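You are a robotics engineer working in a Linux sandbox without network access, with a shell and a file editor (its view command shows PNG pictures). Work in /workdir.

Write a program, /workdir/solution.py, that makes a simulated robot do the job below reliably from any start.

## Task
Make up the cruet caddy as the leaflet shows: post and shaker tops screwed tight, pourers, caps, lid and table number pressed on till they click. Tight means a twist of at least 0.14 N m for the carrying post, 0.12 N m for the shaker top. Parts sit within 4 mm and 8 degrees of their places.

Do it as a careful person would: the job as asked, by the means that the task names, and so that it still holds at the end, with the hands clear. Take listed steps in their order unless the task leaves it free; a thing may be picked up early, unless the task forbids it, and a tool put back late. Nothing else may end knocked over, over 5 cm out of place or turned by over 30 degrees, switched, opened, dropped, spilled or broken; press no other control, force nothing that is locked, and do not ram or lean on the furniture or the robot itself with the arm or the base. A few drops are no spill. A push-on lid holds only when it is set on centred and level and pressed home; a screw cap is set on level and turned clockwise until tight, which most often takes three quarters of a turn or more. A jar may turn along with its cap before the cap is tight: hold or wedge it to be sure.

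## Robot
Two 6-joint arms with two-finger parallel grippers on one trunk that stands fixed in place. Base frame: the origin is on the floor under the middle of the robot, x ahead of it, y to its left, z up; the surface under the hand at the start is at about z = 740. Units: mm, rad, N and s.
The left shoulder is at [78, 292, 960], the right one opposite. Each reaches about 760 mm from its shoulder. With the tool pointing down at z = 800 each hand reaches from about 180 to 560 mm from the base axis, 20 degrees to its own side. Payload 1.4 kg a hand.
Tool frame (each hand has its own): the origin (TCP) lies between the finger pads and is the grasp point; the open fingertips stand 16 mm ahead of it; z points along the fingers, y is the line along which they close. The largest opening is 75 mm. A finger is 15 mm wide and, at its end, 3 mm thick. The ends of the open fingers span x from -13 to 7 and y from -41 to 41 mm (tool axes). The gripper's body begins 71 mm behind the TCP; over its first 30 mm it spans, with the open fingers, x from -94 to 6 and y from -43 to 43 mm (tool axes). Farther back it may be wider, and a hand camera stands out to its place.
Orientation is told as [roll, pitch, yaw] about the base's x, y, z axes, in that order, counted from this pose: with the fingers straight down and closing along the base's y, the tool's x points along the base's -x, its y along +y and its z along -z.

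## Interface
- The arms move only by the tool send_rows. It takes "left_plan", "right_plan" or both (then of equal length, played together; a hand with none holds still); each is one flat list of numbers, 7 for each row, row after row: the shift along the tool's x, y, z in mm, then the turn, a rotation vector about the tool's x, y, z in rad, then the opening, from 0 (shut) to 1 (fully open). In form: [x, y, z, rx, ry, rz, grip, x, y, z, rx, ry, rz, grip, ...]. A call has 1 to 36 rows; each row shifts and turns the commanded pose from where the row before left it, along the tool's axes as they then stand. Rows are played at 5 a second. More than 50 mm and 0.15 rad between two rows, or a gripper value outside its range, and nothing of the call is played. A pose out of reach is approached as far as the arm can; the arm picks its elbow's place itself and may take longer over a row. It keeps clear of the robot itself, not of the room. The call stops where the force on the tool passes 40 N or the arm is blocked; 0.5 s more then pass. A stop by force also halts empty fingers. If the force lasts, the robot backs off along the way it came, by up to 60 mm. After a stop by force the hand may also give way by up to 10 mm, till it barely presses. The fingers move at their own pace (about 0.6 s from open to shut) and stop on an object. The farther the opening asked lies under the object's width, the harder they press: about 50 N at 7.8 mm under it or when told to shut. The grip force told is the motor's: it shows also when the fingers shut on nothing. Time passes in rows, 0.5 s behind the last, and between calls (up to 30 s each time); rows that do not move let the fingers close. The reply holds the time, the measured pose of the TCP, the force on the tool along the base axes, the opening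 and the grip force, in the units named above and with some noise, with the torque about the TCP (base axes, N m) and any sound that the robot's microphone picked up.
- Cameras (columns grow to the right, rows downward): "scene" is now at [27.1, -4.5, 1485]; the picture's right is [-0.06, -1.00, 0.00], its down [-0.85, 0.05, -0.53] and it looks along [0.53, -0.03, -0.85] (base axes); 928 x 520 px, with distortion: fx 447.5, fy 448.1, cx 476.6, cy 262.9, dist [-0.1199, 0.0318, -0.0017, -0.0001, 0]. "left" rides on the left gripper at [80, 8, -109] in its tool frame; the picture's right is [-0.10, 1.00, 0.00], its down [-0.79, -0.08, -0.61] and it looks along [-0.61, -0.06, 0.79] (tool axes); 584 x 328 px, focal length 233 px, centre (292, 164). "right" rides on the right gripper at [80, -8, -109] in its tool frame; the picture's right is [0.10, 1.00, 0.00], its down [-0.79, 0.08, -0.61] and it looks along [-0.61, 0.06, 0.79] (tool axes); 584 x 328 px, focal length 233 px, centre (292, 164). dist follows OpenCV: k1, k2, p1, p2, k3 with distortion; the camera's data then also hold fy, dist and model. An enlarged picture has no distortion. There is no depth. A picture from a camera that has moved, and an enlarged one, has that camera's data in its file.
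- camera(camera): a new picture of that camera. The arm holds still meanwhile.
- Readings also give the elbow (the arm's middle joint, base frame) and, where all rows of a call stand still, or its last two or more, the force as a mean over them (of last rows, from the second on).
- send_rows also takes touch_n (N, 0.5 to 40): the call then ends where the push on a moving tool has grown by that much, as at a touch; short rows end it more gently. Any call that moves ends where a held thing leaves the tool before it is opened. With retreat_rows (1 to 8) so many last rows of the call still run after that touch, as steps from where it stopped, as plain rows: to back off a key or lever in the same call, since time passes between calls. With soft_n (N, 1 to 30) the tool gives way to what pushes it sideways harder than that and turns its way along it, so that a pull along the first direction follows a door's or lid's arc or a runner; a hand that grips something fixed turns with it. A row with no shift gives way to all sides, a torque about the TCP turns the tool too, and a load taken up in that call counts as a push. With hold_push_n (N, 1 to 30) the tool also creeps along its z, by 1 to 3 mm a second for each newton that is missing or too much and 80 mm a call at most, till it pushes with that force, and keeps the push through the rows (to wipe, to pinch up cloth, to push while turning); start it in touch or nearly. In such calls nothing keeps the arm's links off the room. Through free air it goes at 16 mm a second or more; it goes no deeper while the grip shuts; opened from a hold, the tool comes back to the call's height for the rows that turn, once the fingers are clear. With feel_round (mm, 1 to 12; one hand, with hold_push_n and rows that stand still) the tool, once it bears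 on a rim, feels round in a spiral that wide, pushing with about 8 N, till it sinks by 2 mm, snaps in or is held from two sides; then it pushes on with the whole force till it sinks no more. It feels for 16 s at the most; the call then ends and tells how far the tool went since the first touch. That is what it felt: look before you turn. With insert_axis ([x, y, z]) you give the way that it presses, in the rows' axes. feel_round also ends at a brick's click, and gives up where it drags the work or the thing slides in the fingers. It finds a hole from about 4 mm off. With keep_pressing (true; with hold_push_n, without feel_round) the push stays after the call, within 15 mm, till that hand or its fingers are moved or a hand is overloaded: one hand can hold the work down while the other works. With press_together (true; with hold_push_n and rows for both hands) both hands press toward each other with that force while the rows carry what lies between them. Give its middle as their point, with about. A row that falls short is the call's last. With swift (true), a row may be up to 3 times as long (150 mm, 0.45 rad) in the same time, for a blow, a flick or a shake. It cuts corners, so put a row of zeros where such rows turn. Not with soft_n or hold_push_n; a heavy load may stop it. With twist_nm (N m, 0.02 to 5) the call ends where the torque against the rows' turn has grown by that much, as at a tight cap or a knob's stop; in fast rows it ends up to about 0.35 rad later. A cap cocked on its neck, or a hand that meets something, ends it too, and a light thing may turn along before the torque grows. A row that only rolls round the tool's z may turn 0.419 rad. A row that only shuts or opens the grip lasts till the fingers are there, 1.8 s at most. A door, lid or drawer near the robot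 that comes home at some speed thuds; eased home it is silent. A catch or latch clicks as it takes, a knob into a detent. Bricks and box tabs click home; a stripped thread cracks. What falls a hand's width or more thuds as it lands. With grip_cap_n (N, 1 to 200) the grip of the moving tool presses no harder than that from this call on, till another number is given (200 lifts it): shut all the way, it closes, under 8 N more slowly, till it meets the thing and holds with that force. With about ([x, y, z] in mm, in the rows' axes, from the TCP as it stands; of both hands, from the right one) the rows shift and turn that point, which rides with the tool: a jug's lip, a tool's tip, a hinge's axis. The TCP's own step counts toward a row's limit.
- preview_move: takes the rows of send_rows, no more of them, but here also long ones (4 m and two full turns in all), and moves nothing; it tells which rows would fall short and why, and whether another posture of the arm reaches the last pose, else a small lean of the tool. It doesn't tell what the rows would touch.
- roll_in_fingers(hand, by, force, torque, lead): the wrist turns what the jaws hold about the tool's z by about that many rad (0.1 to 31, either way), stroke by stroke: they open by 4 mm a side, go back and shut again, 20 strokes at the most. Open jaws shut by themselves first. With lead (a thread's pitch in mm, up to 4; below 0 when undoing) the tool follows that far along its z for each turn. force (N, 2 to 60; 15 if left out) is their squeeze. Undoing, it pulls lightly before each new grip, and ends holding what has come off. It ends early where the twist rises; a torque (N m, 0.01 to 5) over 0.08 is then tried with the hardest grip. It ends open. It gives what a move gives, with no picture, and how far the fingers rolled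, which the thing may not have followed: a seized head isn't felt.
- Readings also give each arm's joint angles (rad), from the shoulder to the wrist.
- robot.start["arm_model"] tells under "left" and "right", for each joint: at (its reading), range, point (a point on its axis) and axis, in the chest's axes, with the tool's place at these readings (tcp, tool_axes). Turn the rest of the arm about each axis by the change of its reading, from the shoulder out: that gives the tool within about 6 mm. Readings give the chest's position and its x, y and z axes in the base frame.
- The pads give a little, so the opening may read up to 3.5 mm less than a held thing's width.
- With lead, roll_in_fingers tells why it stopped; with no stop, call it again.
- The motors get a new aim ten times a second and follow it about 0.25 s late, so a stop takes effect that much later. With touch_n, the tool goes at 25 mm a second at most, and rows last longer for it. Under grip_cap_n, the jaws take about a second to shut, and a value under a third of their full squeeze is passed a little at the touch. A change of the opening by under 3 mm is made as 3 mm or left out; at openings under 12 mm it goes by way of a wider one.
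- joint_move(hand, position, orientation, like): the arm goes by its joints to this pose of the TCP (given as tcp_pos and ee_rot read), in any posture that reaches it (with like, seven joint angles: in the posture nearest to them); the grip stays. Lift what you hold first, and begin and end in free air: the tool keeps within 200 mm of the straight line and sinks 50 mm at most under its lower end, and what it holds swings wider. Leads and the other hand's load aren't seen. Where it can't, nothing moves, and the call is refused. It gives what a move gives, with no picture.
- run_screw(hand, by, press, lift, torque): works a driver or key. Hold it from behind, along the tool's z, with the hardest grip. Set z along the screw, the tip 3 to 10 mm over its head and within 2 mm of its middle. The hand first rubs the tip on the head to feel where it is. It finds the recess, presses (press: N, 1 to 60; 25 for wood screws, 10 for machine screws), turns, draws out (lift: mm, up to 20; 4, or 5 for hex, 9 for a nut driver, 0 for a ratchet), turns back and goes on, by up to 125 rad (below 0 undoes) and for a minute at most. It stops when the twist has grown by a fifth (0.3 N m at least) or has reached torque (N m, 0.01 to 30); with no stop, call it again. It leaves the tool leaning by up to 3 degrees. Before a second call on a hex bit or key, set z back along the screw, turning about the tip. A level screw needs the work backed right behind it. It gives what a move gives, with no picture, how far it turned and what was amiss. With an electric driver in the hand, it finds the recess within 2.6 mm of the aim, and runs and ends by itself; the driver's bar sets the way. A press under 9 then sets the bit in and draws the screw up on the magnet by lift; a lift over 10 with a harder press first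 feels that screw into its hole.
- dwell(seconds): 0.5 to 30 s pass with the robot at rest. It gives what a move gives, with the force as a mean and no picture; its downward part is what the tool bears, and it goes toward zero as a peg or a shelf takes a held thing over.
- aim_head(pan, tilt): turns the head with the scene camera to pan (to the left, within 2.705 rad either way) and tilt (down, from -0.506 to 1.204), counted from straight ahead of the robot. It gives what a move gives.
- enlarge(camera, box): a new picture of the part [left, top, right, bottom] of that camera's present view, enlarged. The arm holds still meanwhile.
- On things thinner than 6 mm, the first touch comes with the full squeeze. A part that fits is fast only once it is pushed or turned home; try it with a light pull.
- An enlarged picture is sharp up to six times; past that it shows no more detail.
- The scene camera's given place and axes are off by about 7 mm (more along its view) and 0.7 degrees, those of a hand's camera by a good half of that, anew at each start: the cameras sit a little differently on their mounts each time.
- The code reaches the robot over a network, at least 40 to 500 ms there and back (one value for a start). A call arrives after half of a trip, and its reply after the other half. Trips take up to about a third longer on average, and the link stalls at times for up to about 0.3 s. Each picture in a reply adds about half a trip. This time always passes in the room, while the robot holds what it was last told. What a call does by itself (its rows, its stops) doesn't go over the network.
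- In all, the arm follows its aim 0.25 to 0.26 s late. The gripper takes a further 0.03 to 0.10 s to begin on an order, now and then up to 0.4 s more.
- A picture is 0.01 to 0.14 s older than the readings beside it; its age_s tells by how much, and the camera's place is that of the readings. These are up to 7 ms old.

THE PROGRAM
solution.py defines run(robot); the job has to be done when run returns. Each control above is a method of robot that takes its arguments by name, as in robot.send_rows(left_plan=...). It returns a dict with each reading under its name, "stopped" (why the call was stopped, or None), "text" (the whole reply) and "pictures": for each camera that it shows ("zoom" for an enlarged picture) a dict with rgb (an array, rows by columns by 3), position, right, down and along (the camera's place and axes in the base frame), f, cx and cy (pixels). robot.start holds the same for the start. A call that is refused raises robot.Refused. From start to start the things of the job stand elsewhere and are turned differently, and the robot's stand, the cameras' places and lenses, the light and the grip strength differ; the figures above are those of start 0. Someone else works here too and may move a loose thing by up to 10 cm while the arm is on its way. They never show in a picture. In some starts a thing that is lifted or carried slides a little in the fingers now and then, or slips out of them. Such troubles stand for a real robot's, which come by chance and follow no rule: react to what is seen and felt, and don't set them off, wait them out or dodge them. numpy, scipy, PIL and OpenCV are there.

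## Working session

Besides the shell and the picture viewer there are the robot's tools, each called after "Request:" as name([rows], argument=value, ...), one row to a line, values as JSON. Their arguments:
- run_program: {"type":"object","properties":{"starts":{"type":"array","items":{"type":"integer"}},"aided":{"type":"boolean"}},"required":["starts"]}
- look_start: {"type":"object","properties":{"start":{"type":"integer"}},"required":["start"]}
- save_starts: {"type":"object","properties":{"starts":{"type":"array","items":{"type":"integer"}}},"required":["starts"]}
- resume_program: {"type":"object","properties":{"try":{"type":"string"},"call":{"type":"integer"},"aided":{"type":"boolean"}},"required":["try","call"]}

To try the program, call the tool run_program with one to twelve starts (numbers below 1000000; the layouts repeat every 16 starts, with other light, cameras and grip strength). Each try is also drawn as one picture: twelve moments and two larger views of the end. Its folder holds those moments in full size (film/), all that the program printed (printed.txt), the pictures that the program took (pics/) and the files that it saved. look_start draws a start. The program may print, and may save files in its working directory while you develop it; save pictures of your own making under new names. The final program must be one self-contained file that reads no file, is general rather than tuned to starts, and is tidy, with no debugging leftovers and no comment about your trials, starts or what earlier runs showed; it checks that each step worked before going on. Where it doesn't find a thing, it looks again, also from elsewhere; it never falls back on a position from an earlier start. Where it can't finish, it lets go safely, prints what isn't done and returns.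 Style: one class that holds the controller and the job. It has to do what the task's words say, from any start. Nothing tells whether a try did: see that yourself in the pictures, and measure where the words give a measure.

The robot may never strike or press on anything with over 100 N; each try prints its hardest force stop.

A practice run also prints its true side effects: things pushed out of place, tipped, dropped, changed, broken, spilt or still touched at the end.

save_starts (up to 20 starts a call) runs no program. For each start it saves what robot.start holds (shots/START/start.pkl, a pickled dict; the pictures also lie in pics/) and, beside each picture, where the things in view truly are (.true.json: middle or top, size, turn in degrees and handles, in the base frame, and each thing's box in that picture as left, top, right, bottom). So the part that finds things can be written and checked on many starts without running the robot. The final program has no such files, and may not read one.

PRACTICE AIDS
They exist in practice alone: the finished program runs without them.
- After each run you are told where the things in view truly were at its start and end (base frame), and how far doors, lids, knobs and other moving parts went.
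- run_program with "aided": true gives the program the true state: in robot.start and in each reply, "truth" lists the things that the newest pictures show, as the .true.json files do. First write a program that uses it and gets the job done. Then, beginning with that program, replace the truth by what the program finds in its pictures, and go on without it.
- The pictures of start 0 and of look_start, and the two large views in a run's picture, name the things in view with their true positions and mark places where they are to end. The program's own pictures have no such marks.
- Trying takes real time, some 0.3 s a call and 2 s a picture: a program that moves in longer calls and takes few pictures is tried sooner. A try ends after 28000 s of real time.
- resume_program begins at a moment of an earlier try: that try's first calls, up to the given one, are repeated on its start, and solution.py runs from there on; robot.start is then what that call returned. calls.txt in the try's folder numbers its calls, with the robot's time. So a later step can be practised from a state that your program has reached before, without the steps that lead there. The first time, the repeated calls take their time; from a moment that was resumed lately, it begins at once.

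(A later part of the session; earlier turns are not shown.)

```bash
cd /workdir; cat src/a_head.py src/b_shapes.py src/b_table.py
```

```text
"""Makes up the cruet caddy in the order of its leaflet, with two soft arms and three cameras."""
from itertools import product
from types import SimpleNamespace as Record

import cv2
import numpy as np
from scipy.ndimage import gaussian_filter1d, maximum_filter
from scipy.sparse.csgraph import dijkstra
from scipy.spatial import ConvexHull
from scipy.spatial.transform import Rotation

# ---------------------------------------------------------------------------------------------
# Poses: 4 x 4 matrices, in mm and rad. Most functions also take stacks of them.
# ---------------------------------------------------------------------------------------------
TABLE = 740.0
X, Y, Z = np.eye(3)
DEG = np.pi / 180
DOWN = np.diag([-1.0, 1.0, -1.0, 1.0])


def unit(v):
    return v / np.maximum(np.linalg.norm(v, axis=-1, keepdims=True), 1e-9)


def shift(v):
    v = np.asarray(v, float)
    pose = np.broadcast_to(np.eye(4), v.shape[:-1] + (4, 4)).copy()
    pose[..., :3, 3] = v
    return pose


def turn(axis, angle=1.0):
    v = np.asarray(axis, float) * np.asarray(angle, float)[..., None]
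    pose = shift(np.zeros(v.shape))
    pose[..., :3, :3] = Rotation.from_rotvec(v.reshape(-1, 3)).as_matrix().reshape(v.shape + (3,))
    return pose


def inverse(pose):
    back = pose.copy()
    back[..., :3, :3] = np.swapaxes(pose[..., :3, :3], -1, -2)
    back[..., :3, 3] = -np.einsum("...ji,...j->...i", pose[..., :3, :3], pose[..., :3, 3])
    return back


def carry(pose, points):
    """Points of a pose's own frame, told in the outer frame."""
    points = np.asarray(points, float)
    moved = points @ np.swapaxes(pose[..., :3, :3], -1, -2)
    return moved + (pose[..., None, :3, 3] if points.ndim > 1 else pose[..., :3, 3])


def nudged(pose, step):
    """The pose shifted by step[:3] and turned about its own origin by step[3:], in outer axes."""
    moved = turn(step[..., 3:]) @ pose
    moved[..., :3, 3] = pose[..., :3, 3] + step[..., :3]
    return moved


def step_between(start, end):
    """The step for which nudged(start, step) is end."""
    spin = end[..., :3, :3] @ np.swapaxes(start[..., :3, :3], -1, -2)
    spin = Rotation.from_matrix(spin.reshape(-1, 3, 3)).as_rotvec().reshape(spin.shape[:-1])
    return np.concatenate([end[..., :3, 3] - start[..., :3, 3], spin], -1)


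def angle_between(a, b):
    return np.arccos(np.clip(np.sum(unit(a) * unit(b), -1), -1, 1))


def heading(v):
    return np.arctan2(v[..., 1], v[..., 0])


def wrapped(angle, period=2 * np.pi):
    return (angle + period / 2) % period - period / 2


def lever(start, end):
    """Maps a step of one pose to the step of another that is fixed to it."""
    matrix = np.eye(6)
    matrix[:3, 3:] = np.cross(np.eye(3), end[:3, 3] - start[:3, 3]).T
    return matrix


def in_axes(pose):
    """Maps a step told in a pose's own axes to the outer axes."""
    return np.kron(np.eye(2), pose[:3, :3])


def spread(shifts, turns, axes=np.eye(4)):
    """Covariance of a step, from its deviations in mm and degrees along the given axes."""
    sigma = np.concatenate([np.broadcast_to(shifts, 3), np.broadcast_to(turns, 3) * DEG])
    return in_axes(axes) @ np.diag(sigma ** 2) @ in_axes(axes).T


def changed(record, **fields):
    return Record(**{**vars(record), **fields})


# ---------------------------------------------------------------------------------------------
# The parts. Each has its origin in the middle of its underside and z up, as it stands at the end.
# ---------------------------------------------------------------------------------------------
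FILLET = 2.0


def box_corners(low, high):
    return np.array([(x, y, z) for x in (low[0], high[0]) for y in (low[1], high[1])
                     for z in (low[2], high[2])], float)


def box_lines(low, high):
    corners = box_corners(low, high)
    return [(corners[i], corners[i | bit]) for i in range(8) for bit in (1, 2, 4) if not i & bit]


def level_frame(x, y, z, length, width):
    lines = box_lines((x - length / 2, y - width / 2, z), (x + length / 2, y + width / 2, z + 1))
    return [(start, end) for start, end in lines if start[2] == end[2] == z]


def centred_box(length, width, height):
    return (-length / 2, -width / 2, 0), (length / 2, width / 2, height)


def make_shape(profile=(), creases=(), boxes=(), hulls=(), rings=(), lines=(), colour=None, spots=None):
    """A profile of (radius, height) turned about z, boxes and convex hulls, and the edges that show.

    Creases are circles round z, rings level circles elsewhere; spots are points that show the colour.
    """
    profile = np.array(profile, float).reshape(-1, 2)
    solids = [box_corners(*box) for box in boxes] + [np.array(hull, float) for hull in hulls]
    rim = np.concatenate(solids + [np.c_[profile[:, :1] * way[:2], profile[:, 1]] for way in (X, -X, Y, -Y)])
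    middle = (rim.min(0) + rim.max(0)) / 2
    circle = turn(Z, np.arange(16) * np.pi / 8)[:, :3, 0]
    drums = [np.concatenate([radius * circle + z * Z for radius, z in ends]) for ends in zip(profile, profile[1:])]
    return Record(
        cones=np.hstack([profile[:-1], profile[1:]]), boxes=np.array(boxes, float),
        hulls=[np.unique(ConvexHull(solid).equations.round(6), axis=0) for solid in solids],
        rings=[(0, 0, z, radius) for radius, z in creases] + list(rings),
        lines=[np.array(line, float) for line in lines], fillets=[], colour=colour, spots=spots, rim=rim, skin=solids + drums,
        middle=middle, radius=np.linalg.norm(rim - middle, axis=1).max(), height=rim[:, 2].max())


def turned_shape(profile, creases, colour, coloured, stripes=()):
    """A turned part; creases are indices of its profile, coloured is (radius, from, to)."""
    radius, low, high = coloured
    spots = [(radius * np.cos(2.4 * i), radius * np.sin(2.4 * i), z) for i, z in enumerate(np.linspace(low, high, 24))]
    stripes = [(np.max(profile, 0)[0] + 0.2, z) for z in stripes]
    return make_shape(profile, [profile[i] for i in creases] + stripes, colour=colour, spots=np.array(spots))


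def rounded(shape):
    """A box shape with its edges rounded; each fillet tells the ends of its axis and the normals of its faces."""
    (low, high), = shape.boxes
    fillets = [(start, end, *(np.sign(start - shape.middle)[:, None] * np.eye(3))[start == end])
               for start, end in box_lines(low + FILLET, high - FILLET)]
    core = make_shape(hulls=[[fillet[end] + FILLET * face for fillet in fillets for end in (0, 1) for face in fillet[2:]]])
    return changed(shape, lines=shape.lines[12:], fillets=fillets, hulls=core.hulls)


def box_shape(size, colour, lines=(), coloured=None, **more):
    box = centred_box(*size)
    low, high = np.array(coloured or box, float)
    spots = low + (high - low) * (0.1 + 0.8 * (np.outer(np.arange(48) + 0.5, [1 / 48, 0.618, 0.755]) % 1))
    return make_shape(boxes=[box], lines=box_lines(*box) + list(lines), colour=colour, spots=spots, **more)


BLOCK_TOP = 30.0
CRUET = [(0, 0), (22.5, 0), (24.2, 2.3), (24.2, 66), (22.4, 75.4), (18.4, 82), (14.5, 88.4), (11.8, 95),
         (11.4, 108.3), (12.3, 109.3), (12.3, 111.1), (11.4, 112.1), (8, 112.1), (8, 90), (0, 90)]
CRUET_STRIPES = (34.1, 36.1, 56.3, 58.3)
SHAKER = [(0, 0), (16.5, 0), (18.05, 2.1), (18.05, 46), (17, 49.4), (13.6, 49.4), (13.6, 62.3), (11.4, 62.3),
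          (11.4, 56), (0, 56)]
SHAKER_STRIPES = (24.2, 25.5, 42.7, 44)
SHAPES = {
    "block": box_shape((240, 164, BLOCK_TOP), "wood",
                       level_frame(-57.2, 61, BLOCK_TOP, 88, 24.6) + level_frame(57.6, 61, BLOCK_TOP, 92, 6),
                       rings=[(-75, 8, BLOCK_TOP, 25.6), (75, 8, BLOCK_TOP, 25.6), (-75, -54, BLOCK_TOP, 19.2),
                              (75, -54, BLOCK_TOP, 19.2), (0, -54, BLOCK_TOP, 17.2)]),
    "stand": box_shape((160, 80, 20), "white", level_frame(0, 0, 2, 160, 80),
                       rings=[(-50, 0, 20, 8.15), (0, 0, 20, 8.15), (55, 0, 20, 13.7)]),
    "holder": box_shape((100, 44, 22), "wood"),
    "leaflet": box_shape((424, 4, 300), "white", coloured=((-210, -2, 0), (210, 2, 30))),
    "menu": box_shape((89.4, 3.6, 124.8), "red", [((-44.7, y, 99.7), (44.7, y, 99.7)) for y in (-1.8, 1.8)],
                      ((-44.7, -1.8, 100), (44.7, 1.8, 124.8))),
    "napkins": box_shape((84.4, 22, 85), "white"),
    "oil": turned_shape(CRUET, (2, 10, 12), "green", (14, 10, 80), CRUET_STRIPES),
    "vinegar": turned_shape(CRUET, (2, 10, 12), "red", (14, 10, 80), CRUET_STRIPES),
    "salt": turned_shape(SHAKER, (2, 6, 7), "white", (11, 5, 50), SHAKER_STRIPES),
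    "pepper": turned_shape(SHAKER, (2, 6, 7), "black", (11, 5, 50), SHAKER_STRIPES),
    "pot": turned_shape([(0, 0), (14.5, 0), (16, 2.6), (16, 45), (13, 45), (13, 54), (10.9, 54), (10, 54), (10, 68),
                         (0, 68)], (2, 3, 5), "yellow", (10, 5, 38), (21.8, 23, 38.5, 39.8)),
    "lid": turned_shape([(0, 0), (16, 0), (16, 25.6), (15.1, 25.6), (15.1, 29), (8, 30.5), (0, 31)], (1, 2, 4),
                        "blue", (10, 5, 27)),
    "top": turned_shape([(0, 0), (17.45, 0), (17.45, 12.2), (15.95, 15.9), (8, 17.8), (1, 18.3), (0, 18.3)],
                        (1, 2, 3, 5), "steel", (8, 14, 17)),
    "number": turned_shape([(0, 0), (16.1, 0), (16.1, 21.6), (13, 24.6), (0, 24.6)], (1, 2, 3), "white", (9, 15, 24)),
    "post": turned_shape([(0, 0), (12.5, 0), (12.5, 13), (6, 13.5), (6, 101), (7, 101), (13.95, 108), (13.95, 133),
                          (10.4, 137.7), (3.5, 137.7), (3.5, 148), (0, 148)], (1, 2, 6, 7, 10), "wood", (8, 112, 134)),
    "pourer": turned_shape([(0, 0), (6.5, 0), (7.5, 1), (7.5, 10.5), (11.5, 10.5), (11.5, 20.2), (10.2, 21.4),
                            (4.4, 21.4), (3.05, 31.2), (2.75, 50.5), (0, 50.5)], (2, 4, 5, 9), "wood", (4, 1, 9)),
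    "cap": turned_shape([(0, 0), (3.3, 0), (6.55, 0), (7.15, 0.6), (7.15, 16), (4.9, 18), (0, 18)], (1, 3, 4, 5), "black",
                        (4, 3, 15), (10.9,)),
}

# Brightness, redness and blueness against the table, as logarithms of ratios, and their tolerances.
COLOURS = {
    "wood": ((-0.35, 0.21, -0.29), (0.35, 0.08, 0.1)), "green": ((-0.62, -0.4, -0.58), (0.35, 0.15, 0.2)),
    "red": ((-0.75, 0.87, 0.1), (0.45, 0.25, 0.13)), "white": ((0.25, -0.02, 0.07), (0.18, 0.06, 0.07)),
    "black": ((-1.03, 0, 0.1), (0.3, 0.08, 0.1)), "yellow": ((-0.45, 0.2, -1.1), (0.3, 0.1, 0.35)),
    "steel": ((-0.2, 0, 0.03), (0.2, 0.05, 0.06)), "blue": ((-0.5, -0.48, 0.71), (0.35, 0.2, 0.25)),
}

# Where a part may be gripped: at which height, how far behind the fingertips, and how little that is liked.
CRUET_GRIPS = (60, 14, 0), (50, 14, 0.5), (104.5, 8, 5)
SHAKER_GRIPS = (39, 10, 0), (34, 10, 0.5)
GRIPS = {
    "oil": CRUET_GRIPS, "vinegar": CRUET_GRIPS, "salt": SHAKER_GRIPS, "pepper": SHAKER_GRIPS,
    "pot": ((37, 10, 0), (33, 10, 0.5)), "lid": ((18, 10, 0), (22, 10, 0.5)), "top": ((12.5, 7, 0),),
    "number": ((13, 9, 0), (16, 9, 0.5)), "post": ((123, 13, 0),), "pourer": ((16, 7, 0), (41, 7, 3)),
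    "cap": ((10, 7, 0), (5, 7, 2), (14, 7, 2)), "menu": ((108, 14, 0), (90, 14, 0.5)), "napkins": ((70, 14, 0), (58, 14, 0.5)),
}
# How a part may wait on the table, standing (False) or lying (True), if not just standing.
RESTS = {"menu": (), "post": (), "pourer": (True,), "cap": (False, True)}

# The leaflet's steps, and for each part: what it sits on, where, and how deep it goes in. The heights
# of the screwed parts are those before screwing.
STEPS = (("post",), ("number",), ("menu", "napkins"), ("oil", "vinegar"), ("pourer 1", "pourer 2"), ("cap 1", "cap 2"),
         ("salt", "pot", "pepper"), ("top 1", "top 2"), ("lid",))
SEATS = {
    "post": ("block", (0, 8, 34), 8), "number": ("post", (0, 0, 136.6), 11.4),
    "menu": ("block", (57.6, 61, 12), 18), "napkins": ("block", (-57.0, 61, 12), 18),
    "oil": ("block", (-75, 8, 12), 18), "vinegar": ("block", (75, 8, 12), 18),
    "pourer 1": ("oil", (0, 0, 100.5), 11.5), "pourer 2": ("vinegar", (0, 0, 100.5), 11.5),
    "cap 1": ("pourer 1", (0, 0, 40), 10.5), "cap 2": ("pourer 2", (0, 0, 40), 10.5),
    "salt": ("block", (-75, -54, 12), 18), "pot": ("block", (0, -54, 12), 18), "pepper": ("block", (75, -54, 12), 18),
    "top 1": ("salt", (0, 0, 56), 6.3), "top 2": ("pepper", (0, 0, 56), 6.3), "lid": ("pot", (0, 0, 45), 23),
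}
# Screwed parts: the thread's pitch and length.
THREADS = {"post": (1.0, 4.0), "top": (3.0, 6.0)}
# Pressed parts: the push that the grip can give them, and the height and opening for a push with the fingertips.
PRESSES = {"number": (20, 24.6, 0), "pourer": (8, 21.4, 13), "cap": (8, 18, 0), "lid": (20, 31, 0)}
# What stands at a fixed place on another thing at first.
PARTNERS = {"post": ("stand", (55, 0, 4)), "holder": ("menu", (0, 0, -4))}
# Where a part is tried, along the camera's line of sight and across it, till it goes in.
PECKS = ((0, 0), (0, 0), (1.5, 0), (-1.5, 0), (0, 1.3), (0, -1.3), (1.8, 1.4), (-1.8, -1.4), (1.8, -1.4), (-1.8, 1.4),
         (3.2, 0), (-3.2, 0))
```

```bash
cd /workdir; cat src/c_vision.py src/d_arm.py
```

```text
# ---------------------------------------------------------------------------------------------
# Seeing: the outline of a known shape is laid over a picture and moved till it meets the edges.
# ---------------------------------------------------------------------------------------------
def camera_pose(picture):
    pose = shift(picture["position"])
    pose[:3, :3] = Rotation.from_matrix(np.transpose([picture[axis] for axis in ("right", "down", "along")])).as_matrix()
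    return pose


def plain_view(camera, picture):
    """A picture's lens and its place as given; the pose is the place as far as it is known."""
    rgb = picture["rgb"].astype(np.float32)
    return Record(camera=camera, rgb=rgb, size=np.array(rgb.shape[1::-1]), f=picture["f"], levels={},
                  centre=np.array([picture["cx"], picture["cy"]]), bulge=np.array(picture.get("dist", (0, 0)))[:2],
                  given=camera_pose(picture), pose=camera_pose(picture),
                  faint=2.0 + 0.6 * np.median(np.abs(rgb[2:] - rgb[:-2]).mean(-1)))


def raw_pixels(view, points):
    """Where points lie in a camera's whole view, with its distortion, or else on its border."""
    flat = np.clip((project(view, points)[0] - view.centre) / view.f, -1.5, 1.5)
    squares = np.sum(flat ** 2, -1, keepdims=True)
    return np.clip(flat * (1 + view.bulge[0] * squares + view.bulge[1] * squares ** 2) * view.f + view.centre, 0, view.size)


def box_round(view, points, most):
    """The part of a camera's whole view that shows the points, enlarged so many times at most."""
    pixels = raw_pixels(view, points)
    size = view.size * np.clip(np.max((np.ptp(pixels, axis=0) + 8) / view.size), 1 / most, 1)
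    low = np.clip((pixels.min(0) + pixels.max(0) - size) / 2, 0, view.size - size)
    return np.r_[low, np.minimum(low + size, view.size)].tolist()


def lens_matrix(view):
    """Maps a direction in the base frame to its pixel, counted as OpenCV does."""
    return np.array([[view.f, 0, view.centre[0] - 0.5], [0, view.f, view.centre[1] - 0.5], Z]) @ view.given[:3, :3].T


def pieced(tiles, whole, points, zoom):
    """One view of the points, made of enlarged tiles of a camera's whole view."""
    pixels = project(whole, points)[0] * zoom
    size = np.ptp(pixels, axis=0).astype(int)
    view = changed(whole, f=whole.f * zoom, centre=whole.centre * zoom - pixels.min(0), size=size, levels={},
                   faint=np.median([tile.faint for tile in tiles]))
    total = np.zeros((size[1], size[0], 4), np.float32)
    for tile in tiles:
        weight = np.outer(*[np.minimum(np.arange(count), np.arange(count)[::-1]) + 0.01 for count in tile.size[::-1]])
        layers = np.dstack([tile.rgb * weight[..., None], weight]).astype(np.float32)
        total += cv2.warpPerspective(layers, lens_matrix(view) @ np.linalg.inv(lens_matrix(tile)), tuple(size.tolist()))
    view.rgb = total[..., :3] / np.maximum(total[..., 3:], 1e-6)
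    return view


def project(view, points):
    """Pixels and depths of points in a view, whose pose has the axes right, down and along."""
    local = carry(inverse(view.pose), points)
    depth = np.maximum(local[..., 2], 1.0)
    return local[..., :2] / depth[..., None] * view.f + view.centre, depth


def in_frame(view, pixels, border=3):
    return np.all((pixels >= border) & (pixels < view.size - 1 - border), -1)


def on_level(view, pixels, height):
    """Where the rays through these pixels meet a level plane."""
    flat = (np.asarray(pixels, float) - view.centre) / view.f
    rays = np.concatenate([flat, np.ones(flat.shape[:-1] + (1,))], -1) @ view.pose[:3, :3].T
    length = (height - view.pose[2, 3]) / np.minimum(rays[..., 2:], -1e-3)
    return view.pose[:3, 3] + rays * length


def outline(shape, eye, pitch):
    """Points on a shape's creases and limbs as seen from eye, and their directions."""
    points, tangents = [], []
    for x, y, z, radius in shape.rings:
        angle = np.linspace(0, 2 * np.pi, max(8, int(2 * np.pi * radius / pitch)), endpoint=False)
        radial = np.stack([np.cos(angle), np.sin(angle), 0 * angle], -1)
        points.append([x, y, z] + radius * radial)
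        tangents.append(np.cross(Z, radial))
    lines = list(shape.lines)
    for r0, z0, r1, z1 in shape.cones[shape.cones[:, 3] > shape.cones[:, 1]]:
        cosine = (r0 + (r1 - r0) / (z1 - z0) * (eye[2] - z0)) / max(np.hypot(*eye[:2]), 1e-6)
        if abs(cosine) < 1:
            for angle in heading(eye) + np.arccos(cosine) * np.array([-1, 1]):
                radial = np.array([np.cos(angle), np.sin(angle), 0])
                lines.append((r0 * radial + z0 * Z, r1 * radial + z1 * Z))
    for start, end, one, other in shape.fillets:
        facing = np.array([one, other]) @ (eye - start) > FILLET
        outward = unit(one + other) if facing.all() else unit(np.cross(end - start, eye - start))
        lines += [np.array([start, end]) + FILLET * outward * np.sign(outward @ (one + other))] * int(facing.any())
    for start, end in lines:
        count = max(1, int(np.linalg.norm(end - start) / pitch))
        points.append(start + np.outer((np.arange(count) + 0.5) / count, end - start))
        tangents.append(np.tile(unit(end - start), (count, 1)))
    return np.concatenate(points), np.concatenate(tangents)


def hidden_by(thing, points, eye, grow=0.0):
    """Which points the thing, made larger by grow, hides from the eye."""
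    if hasattr(thing, "balls"):
        ways, offsets = unit(eye - points), thing.balls[:, :3] - points[:, None]
        along = np.clip(np.einsum("pbi,pi->pb", offsets, ways), 0, np.linalg.norm(eye - points, axis=1)[:, None])
        return np.any(np.linalg.norm(offsets - along[..., None] * ways[:, None], axis=-1) < thing.balls[:, 3] + grow, 1)
    to_local = inverse(thing.pose)
    start = carry(to_local, points)
    way = unit(carry(to_local, eye) - start)
    hidden = np.zeros(len(points), bool)
    along = np.sum((thing.shape.middle - start) * way, -1)
    miss = np.linalg.norm(start + way * np.maximum(along, 0)[:, None] - thing.shape.middle, axis=-1)
    near = miss < thing.shape.radius + grow
    if not near.any():
        return hidden
    start, way, hit = start[near], way[near], np.zeros(near.sum(), bool)
    with np.errstate(divide="ignore", invalid="ignore"):
        for planes in thing.shape.hulls:
            rate = way @ planes[:, :3].T
            depth = -(start @ planes[:, :3].T + planes[:, 3] + 0.3 - grow) / rate
            enter = np.where(rate < 0, depth, 0).max(-1)
            leave = np.where(rate >= 0, depth, 1e9).min(-1)
            hit |= leave > np.maximum(enter, 0)
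        if len(thing.shape.cones):
            r0, z0, r1, z1 = thing.shape.cones.T
            (x, y, z), (dx, dy, dz) = start.T[..., None], way.T[..., None]
            slope = (r1 - r0) / np.where(z1 == z0, 1, z1 - z0)
            radius = r0 + slope * (z - z0) + np.sign(z1 - z0) * (grow - 0.2)
            a = dx ** 2 + dy ** 2 - (slope * dz) ** 2
            b = x * dx + y * dy - radius * slope * dz
            root = np.sqrt(b ** 2 - a * (x ** 2 + y ** 2 - radius ** 2))
            for t in ((-b - root) / a, (-b + root) / a):
                hit |= ((t > 0.7) & ((z + t * dz - z0) * (z + t * dz - z1) < 0)).any(-1)
            t = (z0 - z) / dz
            radius = np.hypot(x + t * dx, y + t * dy)
            hit |= ((z1 == z0) & (t > 0.7) & ((radius - r0) * (radius - r1) < 0)).any(-1)
    hidden[near] = hit
    return hidden


def in_sight(view, points, blockers):
    pixels, depth = project(view, points)
    seen = in_frame(view, pixels) & (depth > 20)
    for thing in blockers:
        if seen.any():
            seen[seen] = ~hidden_by(thing, points[seen], view.pose[:3, 3], 1.5)
    return seen


def contour(view, thing, blockers=(), spacing=4.0):
    """The visible outline of a thing: points in its own frame, their pixels and pixel normals."""
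    eye = view.pose[:3, 3]
    distance = np.linalg.norm(carry(thing.pose, thing.shape.middle) - eye)
    pitch = max(spacing * distance / view.f, thing.shape.radius / 40)
    local, tangents = outline(thing.shape, carry(inverse(thing.pose), eye), pitch)
    points = carry(thing.pose, local)
    seen = in_sight(view, points, [other for other in blockers if other.name != thing.name])
    seen[seen] = ~hidden_by(thing, points[seen], eye)
    pixels = project(view, points[seen])[0]
    along = unit(project(view, carry(thing.pose, (local + 0.1 * tangents)[seen]))[0] - pixels)
    return local[seen], pixels, along[:, ::-1] * [1, -1]


def edges_across(view, pixels, normals, reach):
    """Offsets and strengths (0 to 1) of the clearest edges along each normal."""
    offsets = np.arange(-reach - 3, reach + 3.1, 0.5)
    profile = 0
    for side in (-2.4, -1.2, 0, 1.2, 2.4):
        line = pixels + side * normals[:, ::-1] * [1, -1]
        grid = (line[:, None] + offsets[:, None] * normals[:, None] - 0.5).astype(np.float32)
        profile = profile + cv2.remap(view.rgb, grid, None, cv2.INTER_LINEAR, borderMode=cv2.BORDER_REPLICATE) / 5
    slope = np.linalg.norm(2 * gaussian_filter1d(profile, 1.6, axis=1, order=1), axis=-1)[:, 5:-5]
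    left, middle, right = slope[:, :-2], slope[:, 1:-1], slope[:, 2:]
    peaks = np.where((middle > left) & (middle >= right), middle, 0)
    place = offsets[6:-6] + 0.25 * (right - left) / np.maximum(2 * middle - left - right, 1e-6)
    best = np.argsort(-peaks, axis=1)[:, :5]
    strength = np.take_along_axis(peaks, best, 1) ** 2
    return np.take_along_axis(place, best, 1), strength / (strength + view.faint ** 2)


def pixel_slopes(view, thing, points, directions):
    """How far the points' pixels move along the directions, for each part of a step of the thing."""
    pixels, depth = project(view, points)
    sideways = np.sum(directions * (pixels - view.centre), -1, keepdims=True) / view.f
    across = np.hstack([directions, -sideways]) @ view.pose[:3, :3].T * (view.f / depth)[:, None]
    return np.hstack([across, np.cross(points - thing.pose[:3, 3], across)])


def fit(view, thing, blockers, guess, reach):
    """Moves a thing from a guessed pose, within its spread, till its outline meets the edges.

    The copy that comes back tells how much of the outline was in sight (seen) and found (support),
    how unlikely the move is (surprise), and the picture's information and pull at that pose.
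    """
    moved = changed(thing, pose=guess, support=0.0, surprise=0.0)
    for span in (reach, max(reach / 2, 3), 3):
        local, pixels, normals = contour(view, moved, blockers)
        moved.seen = len(local)
        if moved.seen < 8:
            return changed(moved, support=0.0)
        offsets, strengths = edges_across(view, pixels, normals, np.ceil(span))
        targets = offsets + np.sum(pixels * normals, -1)[:, None]
        for width in np.geomspace(span * 0.7, max(span * 0.25, 0.9), 4):
            points = carry(moved.pose, local)
            pixels, depth = project(view, points)
            misses = targets - np.sum(pixels * normals, -1)[:, None]
            votes = strengths * np.exp(-0.5 * (misses / width) ** 2)
            total = votes.sum(-1)
            miss = np.sum(votes * misses, -1) / (total + 1e-9)
            weight = total / (total + 0.3) / (width ** 2 + (0.4 * view.f / depth) ** 2)
            slopes = pixel_slopes(view, moved, points, normals)
            moved.information = slopes.T @ (slopes * weight[:, None])
            wish = slopes.T @ (weight * miss) + moved.information @ step_between(thing.pose, moved.pose)
            moved.pull = np.linalg.solve(np.eye(6) + moved.information @ thing.spread, wish)
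            moved.pose = nudged(thing.pose, thing.spread @ moved.pull)
    slack = np.hypot(1.0, 0.2 * view.f / depth)[:, None]
    moved.support = float((strengths * np.exp(-0.5 * (misses / slack) ** 2)).max(-1).mean())
    moved.surprise = float(moved.pull @ thing.spread @ moved.pull)
    return moved


def shape_doubt(view, thing):
    """How far off a fit may be because the shape is not exact: mostly along the line of sight."""
    middle = shift(carry(thing.pose, thing.shape.middle))
    ray, radius = middle[:3, 3] - view.pose[:3, 3], thing.shape.radius
    doubt = spread(0.15, 0.15 / radius / DEG)
    doubt[:3, :3] += np.outer(ray, ray) * (0.15 / radius) ** 2
    return lever(middle, thing.pose) @ doubt @ lever(middle, thing.pose).T


def shrunk(view, factor):
    """The view at a smaller size, with maps of how clear an edge is for eight directions of its normal."""
    if factor not in view.levels:
        small = cv2.resize(view.rgb, None, fx=1 / factor, fy=1 / factor, interpolation=cv2.INTER_AREA)
        gx, gy = (cv2.Sobel(cv2.GaussianBlur(small, (0, 0), 0.9), -1, *way, scale=1 / 8) for way in ((1, 0), (0, 1)))
        xx, xy, yy = (cv2.GaussianBlur(np.einsum("...i,...i", *pair), (0, 0), 0.8) for pair in ((gx, gx), (gx, gy), (gy, gy)))
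        maps = (np.maximum(((xx - yy) * cosine + 2 * xy * sine) / (xx + yy + float(view.faint) ** 2), 0)
                for cosine, sine in turn(Z, np.arange(8) * np.pi / 4)[:, :2, 0].tolist())
        view.levels[factor] = changed(
            view, rgb=small, f=view.f / factor, centre=view.centre / factor, size=np.array(small.shape[1::-1]),
            edges=[(255 * cv2.GaussianBlur(aligned ** 2, (0, 0), 0.8)).round().astype(np.uint8) for aligned in maps])
    return view.levels[factor]


def mean_over(maps, layers, pixels, reach):
    """Mean of the maps' values at the pixels, for each shift of them up to reach."""
    total = np.zeros((2 * reach + 1, 2 * reach + 1), np.float32)
    for layer, (u, v) in zip(layers, pixels.astype(int)):
        top, left = max(v - reach, 0), max(u - reach, 0)
        part = maps[layer][top:max(v + reach + 1, 0), left:max(u + reach + 1, 0)]
        row, column = top - v + reach, left - u + reach
        total[row:row + part.shape[0], column:column + part.shape[1]] += part
    return total / max(len(pixels), 1)


def edge_scores(view, pixels, normals, reach):
    return mean_over(view.edges, np.round(heading(normals) * 8 / np.pi).astype(int) % 8, pixels, reach) / 255


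def guesses(view, thing, blockers):
    """Likely poses of a thing within its spread, and how many pixels off they may still be."""
    local, pixels, normals = contour(view, thing, blockers)
    if len(local) < 8:
        return [], 0
    points = carry(thing.pose, local)
    slopes = pixel_slopes(view, thing, points, normals)
    if np.mean(np.sum(slopes @ thing.spread * slopes, -1)) < 1.5 ** 2:
        return [thing.pose], 5
    sliding = pixel_slopes(view, thing, np.tile(points.mean(0), (2, 1)), np.eye(2))
    firmness = np.linalg.inv(sliding @ thing.spread @ sliding.T + 0.01 * np.eye(2))
    gain = thing.spread @ sliding.T @ firmness
    sizes, ways = np.linalg.eigh(thing.spread - gain @ sliding @ thing.spread)
    ways = ways * np.sqrt(np.maximum(sizes, 0))
    _, sizes, mixes = np.linalg.svd(slopes @ ways / np.sqrt(len(local)), full_matrices=False)
    factor = int(np.clip(min(max(sizes[0] / 3, view.f / project(view, points[0])[1] / 1.5), pixels.std(0).max() / 9), 1, 4))
< truncated lines 274-390 >
...small, reach = levels[factor], int(0.6 * cell * scale / factor) + 1
        anchor, span = project(small, spot)[0], reach + 3 * thing.shape.radius * scale / factor
        low, high = (np.clip(anchor + way * span, 0, small.size).astype(int) for way in (-1, 1))
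        crop = np.s_[low[1]:high[1], low[0]:high[0]]
        tint = small.free[crop] / (1 + np.sum(((tones(small.rgb[crop]) - table - usual) / tolerance) ** 4, -1) / 3)
        for spin in spins:
            pose = shift(spot - TABLE * Z) @ spin @ thing.pose
            _, pixels, normals = contour(small, changed(thing, pose=pose), (), 2.5)
            score, count = edge_scores(small, pixels, normals, reach), len(pixels)
            if score.max() < 0.03 and spin[0, 0] == 1:
                break
            pixels = project(small, carry(pose, thing.shape.spots[::2]))[0] - low
            score *= (0.4 + mean_over([tint], np.zeros(len(pixels), int), pixels, reach)) * min(count / 20, 1)
            peaks = np.where(score == maximum_filter(score, 9), score, 0)
            for index in np.argpartition(-peaks.ravel(), 2)[:1 + round_about]:
                offset = np.array(np.unravel_index(index, score.shape)[::-1]) - reach
                found.append((peaks.flat[index], shift(on_level(small, anchor + offset, TABLE) - spot) @ pose))
    chosen = []
    for _, pose in sorted(found, key=lambda candidate: -candidate[0])[:200]:
        if len(chosen) < 8 and all(way_length(pose, other) > 12 + 28 * (not round_about) for other in chosen):
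            chosen.append(pose)
    return chosen


# ---------------------------------------------------------------------------------------------
# The arms: joint angles, how the true hand strays from its readings, and what it would touch.
# ---------------------------------------------------------------------------------------------
SIDES = {"left": 1, "right": -1}
OTHER = {"left": "right", "right": "left"}
FULL_STRETCH = 514.0
LOWEST = np.array([-2.58, -1.3, 0.0, -1.53, 0.04, -2.05])
HIGHEST = np.array([2.58, 2.05, 3.05, 1.53, 3.10, 2.05])
KNUCKLE = np.array([-44, 0, -166.3])
HAND_CORNERS = np.array([(x, y, -76, 47) for x in (-81, -7) for y in (-33, 33)]
                        + [(0, -35, 8, 34), (0, 35, 8, 34), (85, 0, -122, 41), (*KNUCKLE, 59)])
FINGERTIP = 16.0
PINCH = 8 * Z
FULLY_OPEN = 75.0
COMPLIANCE = 1e-3 / np.array([88, 250, 250, 10.6, 10.5, 10])
FRICTION = np.array([0.07, 0.19, 0.21, 0.35, 0.26, 0.35]) * DEG
ROW_WEIGHTS = np.array([1, 1, 1, 150, 150, 150.0])


def arm_base(side):
    return np.array([60.0, 300.0 * side, 960.0])


def parked_tool(side):
    return shift(arm_base(side)) @ turn(Z, 75 * DEG * side) @ shift([270, 0, 40]) @ DOWN


def read_tool(reply, hand):
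    pose = shift(reply[hand + "_tcp_pos"])
    pose[:3, :3] = Rotation.from_euler("xyz", reply[hand + "_ee_rot"]).as_matrix()
    return pose @ DOWN


def posture(side, tool):
    """Joint angles, axes and pivots for tool poses."""
    tool_x, tool_z = tool[..., :3, 0], tool[..., :3, 2]
    knuckle = carry(tool, KNUCKLE)
    radial = unit((knuckle - arm_base(side)) * [1, 1, 0])
    across = np.cross(Z, radial)
    swing = np.arcsin(np.clip(np.sum(tool_z * across, -1), -1, 1))
    pitch = np.arctan2(np.sum(tool_z * radial, -1), -tool_z[..., 2])[..., None]
    hinge = np.cos(pitch) * radial + np.sin(pitch) * Z
    roll = np.arctan2(np.sum(np.cross(hinge, tool_x) * tool_z, -1), -np.sum(hinge * tool_x, -1))
    wrist = knuckle - 74 * (np.sin(pitch) * radial - np.cos(pitch) * Z)
    shoulder = arm_base(side) + 20 * radial
    out, up = np.sum((wrist - shoulder) * radial, -1), wrist[..., 2] - shoulder[..., 2]
    upper, fore = 264.0, np.hypot(245, 60)
    bend = np.arccos(np.clip((out ** 2 + up ** 2 - upper ** 2 - fore ** 2) / (2 * upper * fore), -1, 1))
    lean = np.arctan2(out, up) - np.arctan2(fore * np.sin(bend), upper + fore * np.cos(bend))
    bend = bend + np.arctan2(60, 245)
    elbow = shoulder + upper * (np.sin(lean)[..., None] * radial + np.cos(lean)[..., None] * Z)
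    angles = np.stack([-heading(radial), lean, bend, np.pi - pitch[..., 0] - lean - bend, np.pi / 2 + swing, roll], -1)
    return Record(angles=angles, stretch=np.hypot(out, up),
                  axes=np.stack([Z + 0 * across, across, across, across, hinge, tool_z], -2),
                  pivots=np.stack([shoulder - 20 * radial, shoulder, elbow, wrist, knuckle, knuckle], -2))


def bent(side, tools, changes):
    """The tool poses after turns about the joints' axes."""
    arm = posture(side, tools)
    for joint in reversed(range(6)):
        pivots = arm.pivots[..., joint, :]
        tools = shift(pivots) @ turn(arm.axes[..., joint, :], changes[..., joint]) @ shift(-pivots) @ tools
    return tools


def leads_for_push(side, tools, point, force):
    """How far each soft joint must aim ahead for a point of the tool to push with a force."""
    arm = posture(side, tools)
    return COMPLIANCE * (np.cross(arm.axes, carry(tools, point)[..., None, :] - arm.pivots) @ force)


def signed_distance(offsets):
    """Distance to a box or a cylinder, from how far a point lies beyond each pair of its faces."""
    return np.linalg.norm(np.maximum(offsets, 0), axis=-1) + np.minimum(offsets.max(-1), 0)


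def leeway(side, readings):
    """How far the joints are from their limits, or at 100 mm a rad, the hand from full reach and from the body."""
    arm = posture(side, readings)
    x, y, z = np.moveaxis(carry(readings, HAND_CORNERS[:, :3]), -1, 0)
    trunk = signed_distance(np.stack([x - 150, np.abs(y) - 430, z - 870], -1))
    base = signed_distance(np.stack([np.hypot(x - 60, y - 300 * side) - 60, z - 1040], -1))
    gap = np.minimum((np.minimum(trunk, base) - HAND_CORNERS[:, 3]).min(-1), FULL_STRETCH - arm.stretch)
    return np.minimum(np.minimum(arm.angles - LOWEST, HIGHEST - arm.angles).min(-1), gap / 100)


STRAY_SIZES = np.r_[[2.5 * DEG] * 6, [12] * 3, [0.9 * DEG] * 3, [1.5] * 3, [0.4 * DEG] * 3, [0.8 * DEG] * 3]


def stray_slopes(side, tool):
    """The tool's step for each of an arm's errors: joint zeros, the base's pose, the tool's, and sag."""
    arm = posture(side, tool)
    tip = tool[..., None, :3, 3]
    joints = np.concatenate([np.cross(arm.axes, tip - arm.pivots), arm.axes], -1)
    own, outer = np.swapaxes(tool[..., :3, :3], -1, -2), np.broadcast_to(np.eye(3), tool.shape[:-2] + (3, 3))
    base_turns = np.concatenate([np.cross(outer, tip - arm_base(side)), outer], -1)
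    load = np.cross(arm.axes, tip - 100 * own[..., 2:, :] - 44 * own[..., :1, :] - arm.pivots)[..., 2:] / 200
    rows = [joints, np.concatenate([outer, 0 * outer], -1), base_turns, np.concatenate([own, 0 * own], -1),
            np.concatenate([0 * own, own], -1), (joints * load)[..., 2:5, :]]
    return np.swapaxes(np.concatenate(rows, -2), -1, -2)


def finger_section(z):
    """A finger's far edge, inner face and outer face at z, in the tool's frame with the jaws shut."""
    return (np.interp(z, (-57, -50, -35, 16), (-94, -82, -54, -5.5)), np.interp(z, (-55, 10), (3.5, 0)),
            np.interp(z, (-52, -12, 16), (25.5, 7.9, 3.2)))


def finger_balls():
    balls = []
    for z in (14.7, 11.5, 8, 3, -3, -10, -18, -27, -37, -48, -58):
        far, inner, outer = finger_section(z)
        radius = (outer - inner) / 2
        count = int(np.ceil((6.5 - far) / max(2 * radius, 5)))
        balls += [(x, inner + radius, z, radius) for x in np.linspace(far + radius, 6.5 - radius, count)]
    return np.array(balls)


FINGER_EDGES = [((5.55, 3.28, 14.5), (5.7, 7.75, -11.24)), ((5.7, 7.75, -11.24), (5.97, 14.45, -28)),
                ((5, 0, 15.87), (-5.34, 0, 15.87)), ((-5.34, 0, 15.87), (-19.8, 0.07, 0)),
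                ((5.6, 0.2, 15.7), (5.8, 2.4, 15.7))]
FINGER_BALLS = finger_balls()
BODY_BALLS = np.array(
    [(x, y, -76, 14) for x in np.linspace(-81, -7, 4) for y in np.linspace(-33, 33, 4)]
    + [(-44, 0, z, 32) for z in (-105, -135, -165)] + [(-79, 0, -102, 19)]
    + [(x, 0, -124, 8) for x in range(-5, 70, 14)] + [(85, y, -122, 14) for y in (-8, 8)]
    + [(x, y, z, 4.5) for x, z in ((96.3, -123.5), (86, -113), (84, -132)) for y in (-17.5, 0, 17.5)], float)
HAND_BALLS = np.concatenate([FINGER_BALLS, FINGER_BALLS * [1, -1, 1, 1], BODY_BALLS])
BALL_SIDES = np.repeat([1, -1, 0], [len(FINGER_BALLS), len(FINGER_BALLS), len(BODY_BALLS)])


def hand_balls(tools, openings):
    """Centres of the hand's balls at each tool pose."""
    half_gaps = tools[:, :3, 1] * np.reshape(openings, (-1, 1)) / 2
    return carry(tools, HAND_BALLS[:, :3]) + BALL_SIDES[:, None] * half_gaps[:, None]


def hand_shape(opening):
    """The fingers and the palm, as they stand in the way of a view."""
    hulls = [[(x, way * (opening / 2 + y), z) for z in levels for far, *faces in [finger_section(z)]
              for x in (far + 0.3, 5.4) for y in faces] for way in (-1, 1) for levels in ((16, -12), (-12, -52, -70))]
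    lines = [[(x, way * (opening / 2 + y), z) for x, y, z in line] for way in (-1, 1) for line in FINGER_EDGES]
    return changed(make_shape(hulls=hulls, lines=lines), middle=np.zeros(3))


def shape_balls(shape):
    """Balls that fill a shape."""
    balls = []
    for low, high in shape.boxes:
        radius = max((high - low).min() / 2, 3)
        steps = [np.linspace(a + min(radius, (b - a) / 2), b - min(radius, (b - a) / 2), int((b - a) / 18) + 1)
                 for a, b in zip(low, high)]
        balls += [(*point, radius) for point in np.stack(np.meshgrid(*steps), -1).reshape(-1, 3)]
    for r0, z0, r1, z1 in shape.cones[shape.cones[:, 3] > shape.cones[:, 1] + 3]:
        radius = max(r0, r1)
        inset = min(radius, (z1 - z0) / 2)
        balls += [(0, 0, z, radius) for z in np.linspace(z0 + inset, z1 - inset, int((z1 - z0) / 12) + 1)]
    return np.array(balls)


def distance_to(shape, points):
    """Distance from points, given in the shape's frame, to the shape."""
    offsets = [np.abs(points - (low + high) / 2) - (high - low) / 2 for low, high in shape.boxes]
    radial = np.hypot(points[:, 0], points[:, 1])
    for r0, z0, r1, z1 in shape.cones[shape.cones[:, 3] > shape.cones[:, 1]]:
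        offsets.append(np.stack([radial - max(r0, r1), np.abs(points[:, 2] - (z0 + z1) / 2) - (z1 - z0) / 2], -1))
    return np.min([signed_distance(offset) for offset in offsets], 0)


def gap_to(things, centres, radii, enough=40.0):
    """For each set of balls, its gap to the nearest of the things, up to enough."""
    gaps = np.full(centres.shape[:-1], enough)
    radii = np.broadcast_to(radii, gaps.shape)
    low, high = centres.min(-2) - radii.max() - enough, centres.max(-2) + radii.max() + enough
    for thing in things:
        rim = carry(thing.pose, box_corners(thing.shape.rim.min(0), thing.shape.rim.max(0)))
        sets = np.flatnonzero(np.all((rim.max(0) > low) & (rim.min(0) < high), -1))
        outside = np.maximum(rim.min(0) - centres[sets], centres[sets] - rim.max(0)).max(-1)
        rows, columns = np.nonzero(outside < radii[sets] + enough)
        near = sets[rows], columns
        if len(rows):
            local = carry(inverse(thing.pose), centres[near])
            gaps[near] = np.minimum(gaps[near], distance_to(thing.shape, local) - radii[near])
    return gaps.min(-1)


def arm_balls(side, tools, openings):
    """Centres and radii of balls that fill the hand, the wrist and the forearm at each tool pose."""
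    arm = posture(side, tools)
    elbow, wrist, knuckle = arm.pivots[:, 2], arm.pivots[:, 3], arm.pivots[:, 4]
    links = [knuckle + 45 * arm.axes[:, 4], knuckle - 30 * arm.axes[:, 4]]
    links += [wrist + (elbow - wrist) * share for share in (0, 0.25, 0.5, 0.75, 1)]
    return (np.concatenate([hand_balls(tools, openings), np.stack(links, 1)], 1),
            np.r_[HAND_BALLS[:, 3], 48, 35, 50, 55, 60, 60, 60])


def gaps_between(centres, radii, others, sizes):
    """For each set of balls, its gap to one other set."""
    return (np.linalg.norm(centres[:, :, None] - others, axis=-1) - radii[:, None] - sizes).min((1, 2))


def limb_balls(side, tool):
    """Balls that cover an arm from the shoulder to the palm."""
    centres, radii = arm_balls(side, tool[None], 0.0)
    shoulder, elbow = posture(side, tool).pivots[1:3]
    upper = np.c_[np.linspace(shoulder, elbow, 6), np.full(6, 55)]
    return np.concatenate([np.c_[centres[0], radii + 2][2 * len(FINGER_BALLS):], upper])


def clearance(side, tools, openings, things):
    """The gap from an arm to the things and the table; the fingertips may come close to the table."""
    centres, radii = arm_balls(side, tools, openings)
    above_table = centres[..., 2] - radii - TABLE + np.where(radii < 4, 10, 0)
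    return np.minimum(gap_to(things, centres, radii), above_table.min(-1))


def way_length(start, end):
    step = step_between(start, end)
    return np.linalg.norm(step[..., :3], axis=-1) + 150 * np.linalg.norm(step[..., 3:], axis=-1)


def straight(start, end):
    shares = np.linspace(0, 1, int(way_length(start, end) / 8) + 2)
    return nudged(start, np.outer(shares, step_between(start, end)))


def swing(side, start, end):
    """Tool poses from start to end that swing round the arm's base and turn the wrist's joints evenly."""
    ends = np.array([start, end])
    knuckles = carry(ends, KNUCKLE) - arm_base(side)
    wrists = Rotation.from_matrix((turn(Z, -heading(knuckles)) @ ends @ DOWN)[:, :3, :3]).as_euler("YXZ")
    first, last = np.c_[heading(knuckles), np.hypot(*knuckles.T[:2]), knuckles[:, 2], wrists]
    count = int(np.abs(last - first) @ (500, 1, 1, 200, 200, 100) / 14) + 2
    azimuth, radius, height, pitch, sway, roll = np.linspace(first, last, count).T
    return (shift(arm_base(side)) @ turn(Z, azimuth) @ shift(np.c_[radius, 0 * radius, height])
            @ turn(Y, pitch) @ turn(X, sway) @ turn(Z, roll) @ DOWN @ shift(-KNUCKLE))


def levelled(poses):
    """The poses, each turned the shortest way till its z points up."""
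    axes = poses[..., :3, 2]
    return nudged(poses, np.concatenate([0 * axes, unit(np.cross(axes, Z)) * angle_between(axes, Z)[..., None]], -1))


def paced(side, poses, pace):
    """Poses one row apart along a way, at pace mm a row, with a gentle start and end."""
    steps = step_between(poses[:-1], poses[1:])
    joints = np.abs(np.diff(posture(side, poses).angles, axis=0)).max(-1)
    times = np.r_[0, np.cumsum(1e-6 + np.max([np.linalg.norm(steps[:, :3], axis=1) / pace, joints / 0.15,
                                              np.linalg.norm(steps[:, 3:], axis=1) / np.minimum(0.14, pace / 120)], 0))]
    count = int(np.ceil(times[-1])) + 3 * int(times[-1] > 1.5)
    speeds = np.minimum(np.minimum(np.arange(1, count + 1), np.arange(count, 0, -1)), 2.5)
    moments = np.cumsum(speeds) / speeds.sum() * times[-1]
    index = np.clip(np.searchsorted(times, moments) - 1, 0, len(steps) - 1)
    return nudged(poses[index], steps[index] * ((moments - times[index]) / np.diff(times)[index])[:, None])
```

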